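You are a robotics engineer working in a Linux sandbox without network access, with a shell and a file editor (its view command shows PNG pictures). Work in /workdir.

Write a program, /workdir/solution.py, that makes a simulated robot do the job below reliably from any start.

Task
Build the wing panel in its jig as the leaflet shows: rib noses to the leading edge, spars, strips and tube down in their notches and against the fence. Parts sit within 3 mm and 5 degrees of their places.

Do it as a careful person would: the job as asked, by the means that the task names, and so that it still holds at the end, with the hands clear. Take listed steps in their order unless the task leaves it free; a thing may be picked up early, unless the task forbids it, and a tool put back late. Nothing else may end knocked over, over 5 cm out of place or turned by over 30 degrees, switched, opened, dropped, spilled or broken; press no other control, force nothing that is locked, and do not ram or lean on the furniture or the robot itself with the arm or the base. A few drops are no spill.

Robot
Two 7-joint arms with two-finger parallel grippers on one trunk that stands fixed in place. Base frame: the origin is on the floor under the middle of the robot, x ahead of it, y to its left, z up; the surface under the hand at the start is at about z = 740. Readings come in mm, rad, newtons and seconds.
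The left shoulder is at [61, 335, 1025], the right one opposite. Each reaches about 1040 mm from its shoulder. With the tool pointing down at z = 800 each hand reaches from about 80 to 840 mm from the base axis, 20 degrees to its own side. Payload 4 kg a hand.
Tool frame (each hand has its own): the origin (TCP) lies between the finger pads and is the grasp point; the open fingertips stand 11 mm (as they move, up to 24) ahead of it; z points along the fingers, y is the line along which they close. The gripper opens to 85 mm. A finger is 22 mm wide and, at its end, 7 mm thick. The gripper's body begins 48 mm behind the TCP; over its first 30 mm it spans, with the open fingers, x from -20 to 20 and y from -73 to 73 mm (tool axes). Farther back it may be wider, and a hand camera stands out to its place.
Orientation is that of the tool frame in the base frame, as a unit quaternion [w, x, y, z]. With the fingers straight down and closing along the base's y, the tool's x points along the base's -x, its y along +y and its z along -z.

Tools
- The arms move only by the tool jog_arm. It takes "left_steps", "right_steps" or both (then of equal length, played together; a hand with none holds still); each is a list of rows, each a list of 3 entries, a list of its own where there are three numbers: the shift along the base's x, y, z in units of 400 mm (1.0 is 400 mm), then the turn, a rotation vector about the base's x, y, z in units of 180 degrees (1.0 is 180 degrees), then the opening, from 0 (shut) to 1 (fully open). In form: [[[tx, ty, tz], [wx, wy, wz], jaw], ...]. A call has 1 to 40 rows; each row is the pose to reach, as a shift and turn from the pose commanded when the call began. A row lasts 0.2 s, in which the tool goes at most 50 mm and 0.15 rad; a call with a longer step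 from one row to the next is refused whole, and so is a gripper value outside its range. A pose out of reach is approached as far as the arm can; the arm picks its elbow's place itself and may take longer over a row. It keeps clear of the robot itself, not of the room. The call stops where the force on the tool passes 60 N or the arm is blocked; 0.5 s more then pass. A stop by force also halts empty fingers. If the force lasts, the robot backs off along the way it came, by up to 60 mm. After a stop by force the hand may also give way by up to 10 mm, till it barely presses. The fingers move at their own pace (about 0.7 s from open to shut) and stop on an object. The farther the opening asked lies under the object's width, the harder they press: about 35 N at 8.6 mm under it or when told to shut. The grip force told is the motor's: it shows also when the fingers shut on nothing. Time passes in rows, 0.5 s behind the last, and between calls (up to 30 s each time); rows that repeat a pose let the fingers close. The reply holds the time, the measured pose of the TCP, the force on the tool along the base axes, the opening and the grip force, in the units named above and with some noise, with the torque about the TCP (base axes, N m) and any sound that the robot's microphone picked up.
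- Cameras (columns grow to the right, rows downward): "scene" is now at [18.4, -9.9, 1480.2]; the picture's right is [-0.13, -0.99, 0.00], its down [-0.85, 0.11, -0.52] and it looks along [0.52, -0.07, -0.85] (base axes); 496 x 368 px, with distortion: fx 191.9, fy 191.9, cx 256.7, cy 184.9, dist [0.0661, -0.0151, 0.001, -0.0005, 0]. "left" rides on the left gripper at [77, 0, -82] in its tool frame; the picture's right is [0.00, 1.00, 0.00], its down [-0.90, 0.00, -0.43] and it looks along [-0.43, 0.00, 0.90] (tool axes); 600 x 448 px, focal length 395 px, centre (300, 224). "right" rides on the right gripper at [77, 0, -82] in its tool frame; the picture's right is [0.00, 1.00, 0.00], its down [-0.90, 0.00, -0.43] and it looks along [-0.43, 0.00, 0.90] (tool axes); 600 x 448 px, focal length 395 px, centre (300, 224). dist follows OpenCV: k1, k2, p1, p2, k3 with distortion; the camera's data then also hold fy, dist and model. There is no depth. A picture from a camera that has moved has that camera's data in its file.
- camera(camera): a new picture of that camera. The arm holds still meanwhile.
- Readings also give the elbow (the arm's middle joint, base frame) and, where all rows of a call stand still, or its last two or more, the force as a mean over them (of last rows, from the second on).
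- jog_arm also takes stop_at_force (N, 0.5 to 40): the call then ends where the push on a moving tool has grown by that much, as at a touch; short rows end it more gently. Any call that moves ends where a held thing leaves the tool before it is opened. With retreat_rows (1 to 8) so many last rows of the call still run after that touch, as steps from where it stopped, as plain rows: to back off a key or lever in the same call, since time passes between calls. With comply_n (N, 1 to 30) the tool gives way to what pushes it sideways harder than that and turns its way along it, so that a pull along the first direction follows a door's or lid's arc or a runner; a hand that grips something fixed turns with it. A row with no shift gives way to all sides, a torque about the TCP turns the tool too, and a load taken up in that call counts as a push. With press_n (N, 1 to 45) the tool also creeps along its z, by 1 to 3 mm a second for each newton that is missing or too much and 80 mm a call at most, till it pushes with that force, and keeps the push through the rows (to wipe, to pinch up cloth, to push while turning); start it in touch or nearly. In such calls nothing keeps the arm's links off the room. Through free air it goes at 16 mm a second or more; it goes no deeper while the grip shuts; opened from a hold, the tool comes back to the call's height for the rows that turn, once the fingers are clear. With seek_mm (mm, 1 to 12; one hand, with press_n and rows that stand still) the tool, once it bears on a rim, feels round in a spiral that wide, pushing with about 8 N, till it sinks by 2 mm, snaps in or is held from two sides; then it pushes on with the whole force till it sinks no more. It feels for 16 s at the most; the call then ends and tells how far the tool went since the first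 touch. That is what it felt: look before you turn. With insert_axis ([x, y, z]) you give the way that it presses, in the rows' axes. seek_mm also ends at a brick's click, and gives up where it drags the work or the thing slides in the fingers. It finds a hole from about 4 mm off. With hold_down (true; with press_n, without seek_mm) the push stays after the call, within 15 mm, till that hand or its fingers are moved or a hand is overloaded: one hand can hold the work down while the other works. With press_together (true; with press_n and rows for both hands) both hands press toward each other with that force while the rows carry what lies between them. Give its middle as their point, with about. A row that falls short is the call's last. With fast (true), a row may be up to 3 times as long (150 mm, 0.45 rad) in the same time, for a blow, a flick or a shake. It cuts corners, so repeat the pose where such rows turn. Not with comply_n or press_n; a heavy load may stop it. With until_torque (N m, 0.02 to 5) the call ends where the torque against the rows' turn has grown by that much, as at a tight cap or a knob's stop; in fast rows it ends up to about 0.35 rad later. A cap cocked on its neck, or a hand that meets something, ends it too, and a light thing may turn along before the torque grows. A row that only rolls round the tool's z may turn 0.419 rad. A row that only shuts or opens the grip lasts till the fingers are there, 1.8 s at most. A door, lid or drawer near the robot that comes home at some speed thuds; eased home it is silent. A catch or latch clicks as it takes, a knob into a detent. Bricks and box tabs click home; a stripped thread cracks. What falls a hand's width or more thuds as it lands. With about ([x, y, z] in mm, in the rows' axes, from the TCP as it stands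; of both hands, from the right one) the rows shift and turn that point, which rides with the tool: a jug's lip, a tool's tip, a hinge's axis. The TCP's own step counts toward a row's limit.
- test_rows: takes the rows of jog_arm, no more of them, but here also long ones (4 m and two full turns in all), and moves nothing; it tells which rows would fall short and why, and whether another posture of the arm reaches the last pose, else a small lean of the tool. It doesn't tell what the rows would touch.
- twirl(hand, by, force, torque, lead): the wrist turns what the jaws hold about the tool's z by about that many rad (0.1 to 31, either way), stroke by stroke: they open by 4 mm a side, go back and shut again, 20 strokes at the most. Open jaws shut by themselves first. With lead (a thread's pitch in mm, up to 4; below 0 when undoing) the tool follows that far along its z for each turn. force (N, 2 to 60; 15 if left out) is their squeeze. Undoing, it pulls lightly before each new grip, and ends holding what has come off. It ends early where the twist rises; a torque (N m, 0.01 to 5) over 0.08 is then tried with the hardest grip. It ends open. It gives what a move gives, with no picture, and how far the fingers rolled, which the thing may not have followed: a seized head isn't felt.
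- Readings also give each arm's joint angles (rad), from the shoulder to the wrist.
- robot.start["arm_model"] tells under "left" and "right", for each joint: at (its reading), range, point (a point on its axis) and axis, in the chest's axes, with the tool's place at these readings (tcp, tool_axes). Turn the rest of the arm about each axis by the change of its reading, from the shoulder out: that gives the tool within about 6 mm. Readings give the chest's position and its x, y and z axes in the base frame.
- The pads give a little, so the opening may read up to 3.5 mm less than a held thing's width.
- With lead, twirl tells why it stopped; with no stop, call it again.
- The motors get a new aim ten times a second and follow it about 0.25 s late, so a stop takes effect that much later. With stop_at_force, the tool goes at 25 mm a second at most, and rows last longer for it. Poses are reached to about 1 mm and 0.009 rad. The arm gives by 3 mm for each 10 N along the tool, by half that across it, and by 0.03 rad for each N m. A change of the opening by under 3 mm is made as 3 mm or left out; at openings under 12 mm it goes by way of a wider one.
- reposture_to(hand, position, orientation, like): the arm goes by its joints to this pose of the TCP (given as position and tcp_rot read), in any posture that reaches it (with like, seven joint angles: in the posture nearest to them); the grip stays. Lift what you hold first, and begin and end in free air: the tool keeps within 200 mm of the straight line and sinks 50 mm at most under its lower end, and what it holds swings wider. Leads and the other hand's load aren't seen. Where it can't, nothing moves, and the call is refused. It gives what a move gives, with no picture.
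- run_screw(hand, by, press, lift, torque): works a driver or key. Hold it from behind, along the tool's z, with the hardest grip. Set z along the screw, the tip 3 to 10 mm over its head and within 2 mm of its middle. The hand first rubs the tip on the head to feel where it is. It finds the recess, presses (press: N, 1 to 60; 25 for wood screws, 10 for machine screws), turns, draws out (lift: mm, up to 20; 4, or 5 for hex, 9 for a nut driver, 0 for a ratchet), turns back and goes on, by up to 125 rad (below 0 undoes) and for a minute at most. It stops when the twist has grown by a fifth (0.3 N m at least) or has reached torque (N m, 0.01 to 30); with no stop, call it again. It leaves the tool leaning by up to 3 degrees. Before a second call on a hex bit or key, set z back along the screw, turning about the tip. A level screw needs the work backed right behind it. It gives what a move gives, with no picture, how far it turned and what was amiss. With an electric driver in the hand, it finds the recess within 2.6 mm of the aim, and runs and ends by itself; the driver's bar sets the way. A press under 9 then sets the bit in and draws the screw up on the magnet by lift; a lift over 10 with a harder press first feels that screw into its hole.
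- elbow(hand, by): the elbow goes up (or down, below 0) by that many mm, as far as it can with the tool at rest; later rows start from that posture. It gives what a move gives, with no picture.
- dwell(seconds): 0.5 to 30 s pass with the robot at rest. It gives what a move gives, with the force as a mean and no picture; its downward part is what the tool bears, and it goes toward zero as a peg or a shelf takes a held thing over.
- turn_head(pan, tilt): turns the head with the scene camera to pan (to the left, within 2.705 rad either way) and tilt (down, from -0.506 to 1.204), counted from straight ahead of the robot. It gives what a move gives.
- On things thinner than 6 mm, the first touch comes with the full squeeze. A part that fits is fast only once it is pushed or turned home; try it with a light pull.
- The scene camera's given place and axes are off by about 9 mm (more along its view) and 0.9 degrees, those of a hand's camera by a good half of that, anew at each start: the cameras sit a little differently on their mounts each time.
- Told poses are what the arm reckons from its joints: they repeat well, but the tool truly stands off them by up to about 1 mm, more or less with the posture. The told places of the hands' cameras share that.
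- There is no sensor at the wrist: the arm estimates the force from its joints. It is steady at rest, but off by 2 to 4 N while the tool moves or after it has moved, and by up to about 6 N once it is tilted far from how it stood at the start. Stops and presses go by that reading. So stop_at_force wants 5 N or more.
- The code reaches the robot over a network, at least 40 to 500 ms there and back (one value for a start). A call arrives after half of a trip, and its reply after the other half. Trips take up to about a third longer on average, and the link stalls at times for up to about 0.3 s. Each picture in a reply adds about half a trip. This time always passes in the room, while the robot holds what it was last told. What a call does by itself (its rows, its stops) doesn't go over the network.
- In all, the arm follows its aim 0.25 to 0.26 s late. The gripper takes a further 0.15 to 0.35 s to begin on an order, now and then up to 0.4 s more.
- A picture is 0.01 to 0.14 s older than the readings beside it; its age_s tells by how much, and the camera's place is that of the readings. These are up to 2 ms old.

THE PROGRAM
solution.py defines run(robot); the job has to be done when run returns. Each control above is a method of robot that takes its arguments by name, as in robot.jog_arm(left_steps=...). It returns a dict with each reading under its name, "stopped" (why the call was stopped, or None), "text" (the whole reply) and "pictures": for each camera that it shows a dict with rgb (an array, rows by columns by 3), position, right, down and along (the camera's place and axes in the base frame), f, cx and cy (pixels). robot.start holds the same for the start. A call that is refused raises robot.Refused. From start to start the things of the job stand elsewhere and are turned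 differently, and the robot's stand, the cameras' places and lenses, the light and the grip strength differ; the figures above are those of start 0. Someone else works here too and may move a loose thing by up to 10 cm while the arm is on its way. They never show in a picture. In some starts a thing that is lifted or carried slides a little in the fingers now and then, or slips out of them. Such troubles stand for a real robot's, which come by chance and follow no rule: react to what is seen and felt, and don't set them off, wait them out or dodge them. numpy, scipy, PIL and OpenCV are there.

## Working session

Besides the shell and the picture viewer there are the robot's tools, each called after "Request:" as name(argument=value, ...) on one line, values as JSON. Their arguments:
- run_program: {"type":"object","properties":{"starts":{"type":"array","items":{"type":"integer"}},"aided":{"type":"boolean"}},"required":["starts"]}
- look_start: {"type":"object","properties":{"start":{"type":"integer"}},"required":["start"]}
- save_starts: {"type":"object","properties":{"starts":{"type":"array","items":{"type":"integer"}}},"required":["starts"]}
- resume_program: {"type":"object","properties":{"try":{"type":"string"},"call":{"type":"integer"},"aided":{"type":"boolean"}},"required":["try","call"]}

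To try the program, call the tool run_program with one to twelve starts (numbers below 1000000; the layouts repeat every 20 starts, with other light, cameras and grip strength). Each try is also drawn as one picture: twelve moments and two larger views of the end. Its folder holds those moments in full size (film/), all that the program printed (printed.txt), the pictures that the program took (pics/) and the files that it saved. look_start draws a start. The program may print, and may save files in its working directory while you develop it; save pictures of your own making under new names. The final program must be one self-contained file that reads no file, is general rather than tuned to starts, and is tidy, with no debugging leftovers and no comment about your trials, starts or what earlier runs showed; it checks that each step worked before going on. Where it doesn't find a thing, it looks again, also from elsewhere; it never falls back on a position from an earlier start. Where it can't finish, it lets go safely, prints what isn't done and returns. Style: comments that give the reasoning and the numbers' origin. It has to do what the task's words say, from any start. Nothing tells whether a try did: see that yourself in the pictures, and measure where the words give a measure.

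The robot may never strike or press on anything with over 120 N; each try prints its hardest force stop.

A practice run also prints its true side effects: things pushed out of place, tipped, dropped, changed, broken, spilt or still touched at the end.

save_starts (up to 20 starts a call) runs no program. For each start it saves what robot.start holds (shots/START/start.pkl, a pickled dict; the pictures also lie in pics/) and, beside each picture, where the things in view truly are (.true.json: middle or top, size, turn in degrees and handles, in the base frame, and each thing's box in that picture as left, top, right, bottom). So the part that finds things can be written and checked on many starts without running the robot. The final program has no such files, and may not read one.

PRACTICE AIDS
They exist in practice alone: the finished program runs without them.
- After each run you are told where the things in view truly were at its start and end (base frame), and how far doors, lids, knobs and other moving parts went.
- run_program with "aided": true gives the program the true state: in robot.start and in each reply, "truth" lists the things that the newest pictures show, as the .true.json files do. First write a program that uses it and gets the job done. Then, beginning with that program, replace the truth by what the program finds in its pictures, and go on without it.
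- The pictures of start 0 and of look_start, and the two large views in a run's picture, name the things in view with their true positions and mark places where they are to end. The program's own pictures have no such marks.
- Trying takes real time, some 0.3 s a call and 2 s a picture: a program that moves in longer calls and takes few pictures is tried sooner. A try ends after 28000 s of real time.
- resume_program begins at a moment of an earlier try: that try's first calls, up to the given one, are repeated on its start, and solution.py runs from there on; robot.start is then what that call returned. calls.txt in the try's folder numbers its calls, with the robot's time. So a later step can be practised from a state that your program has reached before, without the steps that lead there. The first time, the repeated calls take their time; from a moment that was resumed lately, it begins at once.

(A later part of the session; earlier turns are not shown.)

Request:
run_program(starts=[133,134,141,143,144,145,146,147,148,149,156,160], aided=true)

```text
start 133: the program ran to its end; ended at 1439 s after 666 calls; force stops 0; side effects: none; picture: runs/028_start133/film.png
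truly, at the start (base frame, mm): plywood rib middle [673.0, -364.0, 769.0], turned -86.0 degrees; plywood rib middle [663.0, -226.0, 769.0], turned -86.0 degrees; plywood rib middle [668.0, -295.0, 769.0], turned -86.0 degrees; balsa rib middle [661.0, -203.0, 769.0], turned -86.0 degrees; balsa rib middle [664.0, -249.0, 769.0], turned -86.0 degrees; balsa rib middle [666.0, -272.0, 769.0], turned -86.0 degrees; balsa rib middle [669.0, -318.0, 769.0], turned -86.0 degrees; balsa rib middle [671.0, -341.0, 769.0], turned -86.0 degrees; balsa rib middle [674.0, -387.0, 769.0], turned -86.0 degrees; trailing edge middle [570.0, 437.0, 756.0], turned 5.0 degrees; leading edge middle [573.0, 395.0, 759.0], turned 5.0 degrees; carbon strip middle [576.0, 363.0, 755.0], turned 5.0 degrees; spruce spar middle [579.0, 334.0, 756.0], turned 5.0 degrees; carbon strip middle [581.0, 305.0, 755.0], turned 5.0 degrees; spruce spar middle [584.0, 276.0, 756.0], turned 5.0 degrees; brass joiner tube middle [417.0, 106.0, 744.0], turned -25.0 degrees
truly, at the end (base frame, mm): plywood rib middle [606.0, 165.0, 775.0], turned -90.0 degrees; plywood rib middle [606.0, 205.0, 775.0], turned -90.0 degrees; plywood rib middle [606.0, 125.0, 775.0], turned -90.0 degrees; balsa rib middle [606.0, 85.0, 775.0], turned -90.0 degrees; balsa rib middle [606.0, 45.0, 775.0], turned -90.0 degrees; balsa rib middle [606.0, -75.0, 775.0], turned -90.0 degrees; balsa rib middle [606.0, -115.0, 775.0], turned -90.0 degrees; balsa rib middle [606.0, 5.0, 775.0], turned -90.0 degrees; balsa rib middle [606.0, -35.0, 775.0], turned -90.0 degrees; trailing edge middle [518.0, 46.0, 766.0], turned -90.0 degrees; leading edge middle [688.0, 46.0, 769.0], turned -90.0 degrees; carbon strip middle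 [568.0, 46.0, 778.0], turned -90.0 degrees; spruce spar middle [633.0, 46.0, 785.0], turned -90.0 degrees; carbon strip middle [661.0, 46.0, 782.0], turned -90.0 degrees; spruce spar middle [633.0, 46.0, 766.0], turned -90.0 degrees; brass joiner tube middle [605.0, 161.0, 779.0], turned -90.0 degrees

start 134: the program ran to its end; ended at 4283 s after 1556 calls; force stops 0; side effects: none; picture: runs/028_start134/film.png
truly, at the start (base frame, mm): plywood rib middle [508.0, -550.0, 769.0], turned -91.0 degrees; plywood rib middle [511.0, -412.0, 769.0], turned -91.0 degrees; plywood rib middle [510.0, -481.0, 769.0], turned -91.0 degrees; balsa rib middle [512.0, -389.0, 769.0], turned -91.0 degrees; balsa rib middle [511.0, -435.0, 769.0], turned -91.0 degrees; balsa rib middle [510.0, -458.0, 769.0], turned -91.0 degrees; balsa rib middle [509.0, -504.0, 769.0], turned -91.0 degrees; balsa rib middle [509.0, -527.0, 769.0], turned -91.0 degrees; balsa rib middle [508.0, -573.0, 769.0], turned -91.0 degrees; trailing edge middle [453.0, 313.0, 756.0], turned 6.0 degrees; leading edge middle [458.0, 271.0, 759.0], turned 6.0 degrees; carbon strip middle [462.0, 239.0, 755.0], turned 6.0 degrees; spruce spar middle [465.0, 210.0, 756.0], turned 6.0 degrees; carbon strip middle [468.0, 181.0, 755.0], turned 6.0 degrees; spruce spar middle [471.0, 152.0, 756.0], turned 6.0 degrees; brass joiner tube middle [278.0, -14.0, 744.0], turned -98.0 degrees
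truly, at the end (base frame, mm): plywood rib middle [507.0, 15.0, 775.0], turned -90.0 degrees; plywood rib middle [507.0, 55.0, 775.0], turned -90.0 degrees; plywood rib middle [507.0, -25.0, 775.0], turned -90.0 degrees; balsa rib middle [507.0, -65.0, 775.0], turned -90.0 degrees; balsa rib middle [507.0, -105.0, 775.0], turned -90.0 degrees; balsa rib middle [507.0, -225.0, 775.0], turned -90.0 degrees; balsa rib middle [507.0, -145.0, 775.0], turned -90.0 degrees; balsa rib middle [507.0, -185.0, 775.0], turned -90.0 degrees; balsa rib middle [506.0, -265.0, 775.0], turned -90.0 degrees; trailing edge middle [418.0, -104.0, 766.0], turned -90.0 degrees; leading edge middle [589.0, -105.0, 769.0], turned -90.0 degrees; carbon strip middle [468.0, -104.0, 778.0], turned -90.0 degrees; spruce spar middle [534.0, -104.0, 785.0], turned -90.0 degrees; carbon strip middle [562.0, -104.0, 782.0], turned -90.0 degrees; spruce spar middle [533.0, -104.0, 766.0], turned -90.0 degrees; brass joiner tube middle [506.0, 11.0, 779.0], turned -90.0 degrees
leading edge: it no longer lies where it was
leading edge: the fingers meet something on the way to it
leading edge: the fingers shut to 0.0 mm, not 12.0
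leading edge: the fingers shut to 11.8 mm, not 14.0

start 141: the program ran to its end; ended at 1408 s after 697 calls; force stops 0; side effects: none; picture: runs/028_start141/film.png
truly, at the start (base frame, mm): plywood rib middle [381.0, -456.0, 769.0], turned -92.0 degrees; plywood rib middle [385.0, -318.0, 769.0], turned -92.0 degrees; plywood rib middle [383.0, -387.0, 769.0], turned -92.0 degrees; balsa rib middle [386.0, -295.0, 769.0], turned -92.0 degrees; balsa rib middle [384.0, -341.0, 769.0], turned -92.0 degrees; balsa rib middle [384.0, -364.0, 769.0], turned -92.0 degrees; balsa rib middle [382.0, -410.0, 769.0], turned -92.0 degrees; balsa rib middle [381.0, -433.0, 769.0], turned -92.0 degrees; balsa rib middle [380.0, -479.0, 769.0], turned -92.0 degrees; trailing edge middle [447.0, 368.0, 756.0], turned -5.0 degrees; leading edge middle [443.0, 326.0, 759.0], turned -5.0 degrees; carbon strip middle [441.0, 294.0, 755.0], turned -5.0 degrees; spruce spar middle [438.0, 266.0, 756.0], turned -5.0 degrees; carbon strip middle [436.0, 237.0, 755.0], turned -5.0 degrees; spruce spar middle [433.0, 208.0, 756.0], turned -5.0 degrees; brass joiner tube middle [318.0, 89.0, 744.0], turned 133.0 degrees
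truly, at the end (base frame, mm): plywood rib middle [506.0, 65.0, 775.0], turned -90.0 degrees; plywood rib middle [506.0, 25.0, 775.0], turned -90.0 degrees; plywood rib middle [506.0, 105.0, 775.0], turned -90.0 degrees; balsa rib middle [506.0, -15.0, 775.0], turned -90.0 degrees; balsa rib middle [506.0, -55.0, 775.0], turned -90.0 degrees; balsa rib middle [506.0, -95.0, 775.0], turned -90.0 degrees; balsa rib middle [506.0, -175.0, 775.0], turned -90.0 degrees; balsa rib middle [506.0, -135.0, 775.0], turned -90.0 degrees; balsa rib middle [506.0, -214.0, 775.0], turned -90.0 degrees; trailing edge middle [418.0, -54.0, 766.0], turned -90.0 degrees; leading edge middle [588.0, -54.0, 769.0], turned -90.0 degrees; carbon strip middle [468.0, -54.0, 778.0], turned -90.0 degrees; spruce spar middle [533.0, -54.0, 785.0], turned -90.0 degrees; carbon strip middle [561.0, -54.0, 782.0], turned -90.0 degrees; spruce spar middle [533.0, -54.0, 766.0], turned -90.0 degrees; brass joiner tube middle [505.0, 61.0, 779.0], turned 90.0 degrees

start 143: the program ran to its end; ended at 1310 s after 663 calls; force stops 0; side effects: none; picture: runs/028_start143/film.png
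truly, at the start (base frame, mm): plywood rib middle [502.0, -543.0, 769.0], turned -106.0 degrees; plywood rib middle [540.0, -410.0, 769.0], turned -106.0 degrees; plywood rib middle [521.0, -476.0, 769.0], turned -106.0 degrees; balsa rib middle [546.0, -388.0, 769.0], turned -106.0 degrees; balsa rib middle [533.0, -432.0, 769.0], turned -106.0 degrees; balsa rib middle [527.0, -454.0, 769.0], turned -106.0 degrees; balsa rib middle [515.0, -499.0, 769.0], turned -106.0 degrees; balsa rib middle [509.0, -521.0, 769.0], turned -106.0 degrees; balsa rib middle [496.0, -565.0, 769.0], turned -106.0 degrees; trailing edge middle [501.0, 308.0, 756.0], turned 2.0 degrees; leading edge middle [502.0, 266.0, 759.0], turned 2.0 degrees; carbon strip middle [503.0, 234.0, 755.0], turned 2.0 degrees; spruce spar middle [504.0, 205.0, 756.0], turned 2.0 degrees; carbon strip middle [505.0, 177.0, 755.0], turned 2.0 degrees; spruce spar middle [506.0, 148.0, 756.0], turned 2.0 degrees; brass joiner tube middle [355.0, 67.0, 744.0], turned -66.0 degrees
truly, at the end (base frame, mm): plywood rib middle [556.0, -25.0, 775.0], turned -90.0 degrees; plywood rib middle [556.0, 55.0, 775.0], turned -90.0 degrees; plywood rib middle [556.0, 15.0, 775.0], turned -90.0 degrees; balsa rib middle [556.0, -65.0, 775.0], turned -90.0 degrees; balsa rib middle [556.0, -104.0, 775.0], turned -90.0 degrees; balsa rib middle [556.0, -145.0, 775.0], turned -90.0 degrees; balsa rib middle [556.0, -265.0, 775.0], turned -90.0 degrees; balsa rib middle [556.0, -185.0, 775.0], turned -90.0 degrees; balsa rib middle [556.0, -225.0, 775.0], turned -90.0 degrees; trailing edge middle [468.0, -104.0, 766.0], turned -90.0 degrees; leading edge middle [638.0, -104.0, 769.0], turned -90.0 degrees;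 carbon strip middle [518.0, -104.0, 778.0], turned -90.0 degrees; spruce spar middle [583.0, -104.0, 785.0], turned -90.0 degrees; carbon strip middle [611.0, -104.0, 782.0], turned -90.0 degrees; spruce spar middle [583.0, -104.0, 766.0], turned -90.0 degrees; brass joiner tube middle [555.0, 11.0, 779.0], turned -90.0 degrees

start 144: the program ran to its end; ended at 1365 s after 659 calls; force stops 0; side effects: none; picture: runs/028_start144/film.png
truly, at the start (base frame, mm): plywood rib middle [444.0, -399.0, 769.0], turned -76.0 degrees; plywood rib middle [411.0, -265.0, 769.0], turned -76.0 degrees; plywood rib middle [427.0, -332.0, 769.0], turned -76.0 degrees; balsa rib middle [406.0, -243.0, 769.0], turned -76.0 degrees; balsa rib middle [417.0, -287.0, 769.0], turned -76.0 degrees; balsa rib middle [422.0, -310.0, 769.0], turned -76.0 degrees; balsa rib middle [433.0, -355.0, 769.0], turned -76.0 degrees; balsa rib middle [438.0, -377.0, 769.0], turned -76.0 degrees; balsa rib middle [449.0, -422.0, 769.0], turned -76.0 degrees; trailing edge middle [402.0, 418.0, 756.0], turned 1.0 degrees; leading edge middle [403.0, 376.0, 759.0], turned 1.0 degrees; carbon strip middle [404.0, 344.0, 755.0], turned 1.0 degrees; spruce spar middle [404.0, 315.0, 756.0], turned 1.0 degrees; carbon strip middle [405.0, 286.0, 755.0], turned 1.0 degrees; spruce spar middle [406.0, 257.0, 756.0], turned 1.0 degrees; brass joiner tube middle [288.0, 131.0, 744.0], turned 15.0 degrees
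truly, at the end (base frame, mm): plywood rib middle [457.0, 165.0, 775.0], turned -90.0 degrees; plywood rib middle [457.0, 205.0, 775.0], turned -90.0 degrees; plywood rib middle [457.0, 125.0, 775.0], turned -90.0 degrees; balsa rib middle [456.0, 85.0, 775.0], turned -90.0 degrees; balsa rib middle [456.0, 45.0, 775.0], turned -90.0 degrees; balsa rib middle [456.0, -35.0, 775.0], turned -90.0 degrees; balsa rib middle [456.0, 5.0, 775.0], turned -90.0 degrees; balsa rib middle [456.0, -75.0, 775.0], turned -90.0 degrees; balsa rib middle [456.0, -115.0, 775.0], turned -90.0 degrees; trailing edge middle [368.0, 46.0, 766.0], turned -90.0 degrees; leading edge middle [538.0, 46.0, 769.0], turned -90.0 degrees; carbon strip middle [418.0, 46.0, 778.0], turned -90.0 degrees; spruce spar middle [483.0, 46.0, 785.0], turned -90.0 degrees; carbon strip middle [511.0, 46.0, 782.0], turned -90.0 degrees; spruce spar middle [483.0, 46.0, 766.0], turned -90.0 degrees; brass joiner tube middle [456.0, 161.0, 779.0], turned -90.0 degrees

start 145: the program ran to its end; ended at 1370 s after 645 calls; force stops 0; side effects: none; picture: runs/028_start145/film.png
truly, at the start (base frame, mm): plywood rib middle [405.0, -322.0, 769.0], turned -91.0 degrees; plywood rib middle [407.0, -184.0, 769.0], turned -91.0 degrees; plywood rib middle [406.0, -253.0, 769.0], turned -91.0 degrees; balsa rib middle [408.0, -161.0, 769.0], turned -91.0 degrees; balsa rib middle [407.0, -207.0, 769.0], turned -91.0 degrees; balsa rib middle [407.0, -230.0, 769.0], turned -91.0 degrees; balsa rib middle [406.0, -276.0, 769.0], turned -91.0 degrees; balsa rib middle [406.0, -299.0, 769.0], turned -91.0 degrees; balsa rib middle [405.0, -345.0, 769.0], turned -91.0 degrees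; trailing edge middle [480.0, 492.0, 756.0], turned 14.0 degrees; leading edge middle [491.0, 451.0, 759.0], turned 14.0 degrees; carbon strip middle [499.0, 420.0, 755.0], turned 14.0 degrees; spruce spar middle [506.0, 392.0, 756.0], turned 14.0 degrees; carbon strip middle [513.0, 364.0, 755.0], turned 14.0 degrees; spruce spar middle [520.0, 336.0, 756.0], turned 14.0 degrees; brass joiner tube middle [319.0, 174.0, 744.0], turned -27.0 degrees
truly, at the end (base frame, mm): plywood rib middle [506.0, 215.0, 775.0], turned -90.0 degrees; plywood rib middle [506.0, 175.0, 775.0], turned -90.0 degrees; plywood rib middle [506.0, 255.0, 775.0], turned -90.0 degrees; balsa rib middle [506.0, 135.0, 775.0], turned -90.0 degrees; balsa rib middle [506.0, 95.0, 775.0], turned -90.0 degrees; balsa rib middle [506.0, 15.0, 775.0], turned -90.0 degrees; balsa rib middle [506.0, 55.0, 775.0], turned -90.0 degrees; balsa rib middle [506.0, -65.0, 775.0], turned -90.0 degrees; balsa rib middle [506.0, -25.0, 775.0], turned -90.0 degrees; trailing edge middle [418.0, 96.0, 766.0], turned -90.0 degrees; leading edge middle [588.0, 96.0, 769.0], turned -90.0 degrees; carbon strip middle [468.0, 96.0, 778.0], turned -90.0 degrees; spruce spar middle [533.0, 96.0, 785.0], turned -90.0 degrees; carbon strip middle [561.0, 96.0, 782.0], turned -90.0 degrees; spruce spar middle [533.0, 96.0, 766.0], turned -90.0 degrees; brass joiner tube middle [505.0, 211.0, 779.0], turned -90.0 degrees
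wing tip: it no longer lies where it was

start 146: the program ran to its end; ended at 1318 s after 682 calls; force stops 0; side effects: none; picture: runs/028_start146/film.png
truly, at the start (base frame, mm): plywood rib middle [663.0, -550.0, 769.0], turned -117.0 degrees; plywood rib middle [726.0, -428.0, 769.0], turned -117.0 degrees; plywood rib middle [694.0, -489.0, 769.0], turned -117.0 degrees; balsa rib middle [737.0, -407.0, 769.0], turned -117.0 degrees; balsa rib middle [715.0, -448.0, 769.0], turned -117.0 degrees; balsa rib middle [705.0, -468.0, 769.0], turned -117.0 degrees; balsa rib middle [684.0, -509.0, 769.0], turned -117.0 degrees; balsa rib middle [673.0, -530.0, 769.0], turned -117.0 degrees; balsa rib middle [652.0, -571.0, 769.0], turned -117.0 degrees; trailing edge middle [627.0, 304.0, 756.0], turned -1.0 degrees; leading edge middle [626.0, 262.0, 759.0], turned -1.0 degrees; carbon strip middle [626.0, 230.0, 755.0], turned -1.0 degrees; spruce spar middle [625.0, 201.0, 756.0], turned -1.0 degrees; carbon strip middle [625.0, 172.0, 755.0], turned -1.0 degrees; spruce spar middle [625.0, 143.0, 756.0], turned -1.0 degrees; brass joiner tube middle [485.0, -60.0, 744.0], turned 118.0 degrees
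truly, at the end (base frame, mm): plywood rib middle [656.0, -25.0, 775.0], turned -90.0 degrees; plywood rib middle [656.0, 55.0, 775.0], turned -90.0 degrees; plywood rib middle [656.0, 15.0, 775.0], turned -90.0 degrees; balsa rib middle [656.0, -65.0, 775.0], turned -90.0 degrees; balsa rib middle [656.0, -145.0, 775.0], turned -90.0 degrees; balsa rib middle [656.0, -105.0, 775.0], turned -90.0 degrees; balsa rib middle [656.0, -185.0, 775.0], turned -90.0 degrees; balsa rib middle [656.0, -225.0, 775.0], turned -90.0 degrees; balsa rib middle [656.0, -265.0, 775.0], turned -90.0 degrees; trailing edge middle [568.0, -104.0, 766.0], turned -90.0 degrees; leading edge middle [738.0, -104.0, 769.0], turned -90.0 degrees; carbon strip middle [618.0, -104.0, 778.0], turned -90.0 degrees; spruce spar middle [683.0, -104.0, 785.0], turned -90.0 degrees; carbon strip middle [711.0, -104.0, 782.0], turned -90.0 degrees; spruce spar middle [683.0, -104.0, 766.0], turned -90.0 degrees; brass joiner tube middle [655.0, 11.0, 779.0], turned 90.0 degrees
joiner tube: it no longer lies where it was

start 147: the program ran to its end; ended at 1519 s after 720 calls; force stops 0; side effects: none; picture: runs/028_start147/film.png
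truly, at the start (base frame, mm): plywood rib middle [596.0, -392.0, 769.0], turned -96.0 degrees; plywood rib middle [611.0, -255.0, 769.0], turned -96.0 degrees; plywood rib middle [604.0, -324.0, 769.0], turned -96.0 degrees; balsa rib middle [614.0, -232.0, 769.0], turned -96.0 degrees; balsa rib middle [609.0, -278.0, 769.0], turned -96.0 degrees; balsa rib middle [606.0, -301.0, 769.0], turned -96.0 degrees; balsa rib middle [601.0, -347.0, 769.0], turned -96.0 degrees; balsa rib middle [599.0, -369.0, 769.0], turned -96.0 degrees; balsa rib middle [593.0, -415.0, 769.0], turned -96.0 degrees; trailing edge middle [627.0, 438.0, 756.0], turned -2.0 degrees; leading edge middle [625.0, 396.0, 759.0], turned -2.0 degrees; carbon strip middle [624.0, 364.0, 755.0], turned -2.0 degrees; spruce spar middle [622.0, 335.0, 756.0], turned -2.0 degrees; carbon strip middle [621.0, 306.0, 755.0], turned -2.0 degrees; spruce spar middle [620.0, 277.0, 756.0], turned -2.0 degrees; brass joiner tube middle [459.0, 190.0, 744.0], turned -78.0 degrees
truly, at the end (base frame, mm): plywood rib middle [656.0, 165.0, 775.0], turned -90.0 degrees; plywood rib middle [656.0, 205.0, 775.0], turned -90.0 degrees; plywood rib middle [656.0, 125.0, 775.0], turned -90.0 degrees; balsa rib middle [656.0, 85.0, 775.0], turned -90.0 degrees; balsa rib middle [656.0, 45.0, 775.0], turned -90.0 degrees; balsa rib middle [656.0, -75.0, 775.0], turned -90.0 degrees; balsa rib middle [656.0, 5.0, 775.0], turned -90.0 degrees; balsa rib middle [656.0, -35.0, 775.0], turned -90.0 degrees; balsa rib middle [656.0, -115.0, 775.0], turned -90.0 degrees; trailing edge middle [568.0, 46.0, 766.0], turned -90.0 degrees; leading edge middle [738.0, 46.0, 769.0], turned -90.0 degrees; carbon strip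 middle [618.0, 46.0, 778.0], turned -90.0 degrees; spruce spar middle [683.0, 46.0, 785.0], turned -90.0 degrees; carbon strip middle [711.0, 46.0, 782.0], turned -90.0 degrees; spruce spar middle [683.0, 46.0, 766.0], turned -90.0 degrees; brass joiner tube middle [654.0, 161.0, 779.0], turned -90.0 degrees

start 148: the program ran to its end; ended at 1267 s after 635 calls; force stops 0; side effects: none; picture: runs/028_start148/film.png
truly, at the start (base frame, mm): plywood rib middle [502.0, -459.0, 769.0], turned -79.0 degrees; plywood rib middle [476.0, -323.0, 769.0], turned -79.0 degrees; plywood rib middle [489.0, -391.0, 769.0], turned -79.0 degrees; balsa rib middle [472.0, -301.0, 769.0], turned -79.0 degrees; balsa rib middle [481.0, -346.0, 769.0], turned -79.0 degrees; balsa rib middle [485.0, -369.0, 769.0], turned -79.0 degrees; balsa rib middle [494.0, -414.0, 769.0], turned -79.0 degrees; balsa rib middle [498.0, -436.0, 769.0], turned -79.0 degrees; balsa rib middle [507.0, -482.0, 769.0], turned -79.0 degrees; trailing edge middle [460.0, 410.0, 756.0], turned -3.0 degrees; leading edge middle [458.0, 368.0, 759.0], turned -3.0 degrees; carbon strip middle [456.0, 336.0, 755.0], turned -3.0 degrees; spruce spar middle [454.0, 307.0, 756.0], turned -3.0 degrees; carbon strip middle [452.0, 278.0, 755.0], turned -3.0 degrees; spruce spar middle [451.0, 250.0, 756.0], turned -3.0 degrees; brass joiner tube middle [308.0, 148.0, 744.0], turned 22.0 degrees
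truly, at the end (base frame, mm): plywood rib middle [506.0, 75.0, 775.0], turned -90.0 degrees; plywood rib middle [506.0, 155.0, 775.0], turned -90.0 degrees; plywood rib middle [506.0, 115.0, 775.0], turned -90.0 degrees; balsa rib middle [506.0, 35.0, 775.0], turned -90.0 degrees; balsa rib middle [506.0, -125.0, 775.0], turned -90.0 degrees; balsa rib middle [506.0, -165.0, 775.0], turned -90.0 degrees; balsa rib middle [506.0, -5.0, 775.0], turned -90.0 degrees; balsa rib middle [506.0, -45.0, 775.0], turned -90.0 degrees; balsa rib middle [506.0, -85.0, 775.0], turned -90.0 degrees; trailing edge middle [418.0, -4.0, 766.0], turned -90.0 degrees; leading edge middle [588.0, -4.0, 769.0], turned -90.0 degrees; carbon strip middle [468.0, -4.0, 778.0], turned -90.0 degrees; spruce spar middle [533.0, -4.0, 785.0], turned -90.0 degrees; carbon strip middle [561.0, -4.0, 782.0], turned -90.0 degrees; spruce spar middle [533.0, -4.0, 766.0], turned -90.0 degrees; brass joiner tube middle [505.0, 111.0, 779.0], turned -90.0 degrees

start 149: the program ran to its end; ended at 1676 s after 800 calls; force stops 0; side effects: none; picture: runs/028_start149/film.png
truly, at the start (base frame, mm): plywood rib middle [496.0, -539.0, 769.0], turned -103.0 degrees; plywood rib middle [526.0, -404.0, 769.0], turned -103.0 degrees; plywood rib middle [511.0, -471.0, 769.0], turned -103.0 degrees; balsa rib middle [532.0, -382.0, 769.0], turned -103.0 degrees; balsa rib middle [521.0, -427.0, 769.0], turned -103.0 degrees; balsa rib middle [516.0, -449.0, 769.0], turned -103.0 degrees; balsa rib middle [506.0, -494.0, 769.0], turned -103.0 degrees; balsa rib middle [501.0, -516.0, 769.0], turned -103.0 degrees; balsa rib middle [491.0, -561.0, 769.0], turned -103.0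 degrees; trailing edge middle [601.0, 298.0, 756.0], turned -9.0 degrees; leading edge middle [594.0, 257.0, 759.0], turned -9.0 degrees; carbon strip middle [589.0, 225.0, 755.0], turned -9.0 degrees; spruce spar middle [584.0, 197.0, 756.0], turned -9.0 degrees; carbon strip middle [580.0, 168.0, 755.0], turned -9.0 degrees; spruce spar middle [575.0, 139.0, 756.0], turned -9.0 degrees; brass joiner tube middle [415.0, -22.0, 744.0], turned 146.0 degrees
truly, at the end (base frame, mm): plywood rib middle [606.0, 15.0, 775.0], turned -90.0 degrees; plywood rib middle [606.0, 55.0, 775.0], turned -90.0 degrees; plywood rib middle [606.0, -25.0, 775.0], turned -90.0 degrees; balsa rib middle [606.0, -65.0, 775.0], turned -90.0 degrees; balsa rib middle [606.0, -105.0, 775.0], turned -90.0 degrees; balsa rib middle [606.0, -145.0, 775.0], turned -90.0 degrees; balsa rib middle [607.0, -185.0, 775.0], turned -90.0 degrees; balsa rib middle [607.0, -225.0, 775.0], turned -90.0 degrees; balsa rib middle [607.0, -265.0, 775.0], turned -90.0 degrees; trailing edge middle [518.0, -104.0, 766.0], turned -90.0 degrees; leading edge middle [688.0, -104.0, 769.0], turned -90.0 degrees; carbon strip middle [568.0, -104.0, 778.0], turned -90.0 degrees; spruce spar middle [633.0, -104.0, 785.0], turned -90.0 degrees; carbon strip middle [661.0, -104.0, 782.0], turned -90.0 degrees; spruce spar middle [633.0, -104.0, 766.0], turned -90.0 degrees; brass joiner tube middle [605.0, 11.0, 779.0], turned 90.0 degrees
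rib 6: it slipped out of the fingers
rib 9: it slipped out of the fingers
joiner tube: it no longer lies where it was
front strip: it slipped out of the fingers

start 156: the program ran to its end; ended at 1728 s after 826 calls; force stops 0; side effects: none; picture: runs/028_start156/film.png
truly, at the start (base frame, mm): plywood rib middle [642.0, -462.0, 769.0], turned -91.0 degrees; plywood rib middle [644.0, -324.0, 769.0], turned -91.0 degrees; plywood rib middle [643.0, -393.0, 769.0], turned -91.0 degrees; balsa rib middle [645.0, -301.0, 769.0], turned -91.0 degrees; balsa rib middle [644.0, -347.0, 769.0], turned -91.0 degrees; balsa rib middle [644.0, -370.0, 769.0], turned -91.0 degrees; balsa rib middle [643.0, -416.0, 769.0], turned -91.0 degrees; balsa rib middle [642.0, -439.0, 769.0], turned -91.0 degrees; balsa rib middle [641.0, -485.0, 769.0], turned -91.0 degrees; trailing edge middle [631.0, 427.0, 756.0], turned -3.0 degrees; leading edge middle [629.0, 385.0, 759.0], turned -3.0 degrees; carbon strip middle [627.0, 353.0, 755.0], turned -3.0 degrees; spruce spar middle [626.0, 324.0, 756.0], turned -3.0 degrees; carbon strip middle [624.0, 295.0, 755.0], turned -3.0 degrees; spruce spar middle [623.0, 266.0, 756.0], turned -3.0 degrees; brass joiner tube middle [478.0, 187.0, 744.0], turned -91.0 degrees
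truly, at the end (base frame, mm): plywood rib middle [656.0, 115.0, 775.0], turned -90.0 degrees; plywood rib middle [656.0, 155.0, 775.0], turned -90.0 degrees; plywood rib middle [656.0, 75.0, 775.0], turned -90.0 degrees; balsa rib middle [656.0, -5.0, 775.0], turned -90.0 degrees; balsa rib middle [656.0, -85.0, 775.0], turned -90.0 degrees; balsa rib middle [656.0, -45.0, 775.0], turned -90.0 degrees; balsa rib middle [656.0, 35.0, 775.0], turned -90.0 degrees; balsa rib middle [656.0, -125.0, 775.0], turned -90.0 degrees; balsa rib middle [656.0, -165.0, 775.0], turned -90.0 degrees; trailing edge middle [568.0, -4.0, 766.0], turned -90.0 degrees; leading edge middle [738.0, -4.0, 769.0], turned -90.0 degrees; carbon strip middle [619.0, -4.0, 778.0], turned -90.0 degrees; spruce spar middle [683.0, -4.0, 785.0], turned -90.0 degrees; carbon strip middle [712.0, -4.0, 782.0], turned -90.0 degrees; spruce spar middle [683.0, -4.0, 766.0], turned -90.0 degrees; brass joiner tube middle [656.0, 111.0, 779.0], turned 90.0 degrees
rib 4: it slipped out of the fingers
rib 6: it slipped out of the fingers
joiner tube: it slipped out of the fingers

start 160: the program ran to its end; ended at 1375 s after 663 calls; force stops 0; side effects: none; picture: runs/028_start160/film.png
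truly, at the start (base frame, mm): plywood rib middle [519.0, -417.0, 769.0], turned -99.0 degrees; plywood rib middle [540.0, -281.0, 769.0], turned -99.0 degrees; plywood rib middle [529.0, -349.0, 769.0], turned -99.0 degrees; balsa rib middle [543.0, -258.0, 769.0], turned -99.0 degrees; balsa rib middle [536.0, -304.0, 769.0], turned -99.0 degrees; balsa rib middle [533.0, -326.0, 769.0], turned -99.0 degrees; balsa rib middle [526.0, -372.0, 769.0], turned -99.0 degrees; balsa rib middle [523.0, -394.0, 769.0], turned -99.0 degrees; balsa rib middle [516.0, -440.0, 769.0], turned -99.0 degrees; trailing edge middle [565.0, 375.0, 756.0], turned 0.0 degrees; leading edge middle [566.0, 333.0, 759.0], turned 0.0 degrees; carbon strip middle [566.0, 301.0, 755.0], turned 0.0 degrees; spruce spar middle [566.0, 272.0, 756.0], turned 0.0 degrees; carbon strip middle [566.0, 243.0, 755.0], turned 0.0 degrees; spruce spar middle [566.0, 214.0, 756.0], turned 0.0 degrees; brass joiner tube middle [318.0, 36.0, 744.0], turned 83.0 degrees
truly, at the end (base frame, mm): plywood rib middle [506.0, 75.0, 775.0], turned -90.0 degrees; plywood rib middle [506.0, 155.0, 775.0], turned -90.0 degrees; plywood rib middle [506.0, 115.0, 775.0], turned -90.0 degrees; balsa rib middle [506.0, 35.0, 775.0], turned -90.0 degrees; balsa rib middle [506.0, -5.0, 775.0], turned -90.0 degrees; balsa rib middle [507.0, -45.0, 775.0], turned -90.0 degrees; balsa rib middle [507.0, -85.0, 775.0], turned -90.0 degrees; balsa rib middle [507.0, -125.0, 775.0], turned -90.0 degrees; balsa rib middle [507.0, -165.0, 775.0], turned -90.0 degrees; trailing edge middle [418.0, -4.0, 766.0], turned -90.0 degrees; leading edge middle [588.0, -4.0, 769.0], turned -90.0 degrees; carbon strip middle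 [469.0, -4.0, 778.0], turned -90.0 degrees; spruce spar middle [533.0, -4.0, 785.0], turned -90.0 degrees; carbon strip middle [562.0, -4.0, 782.0], turned -90.0 degrees; spruce spar middle [533.0, -4.0, 766.0], turned -90.0 degrees; brass joiner tube middle [505.0, 111.0, 779.0], turned 90.0 degrees
wing tip: it no longer lies where it was
```

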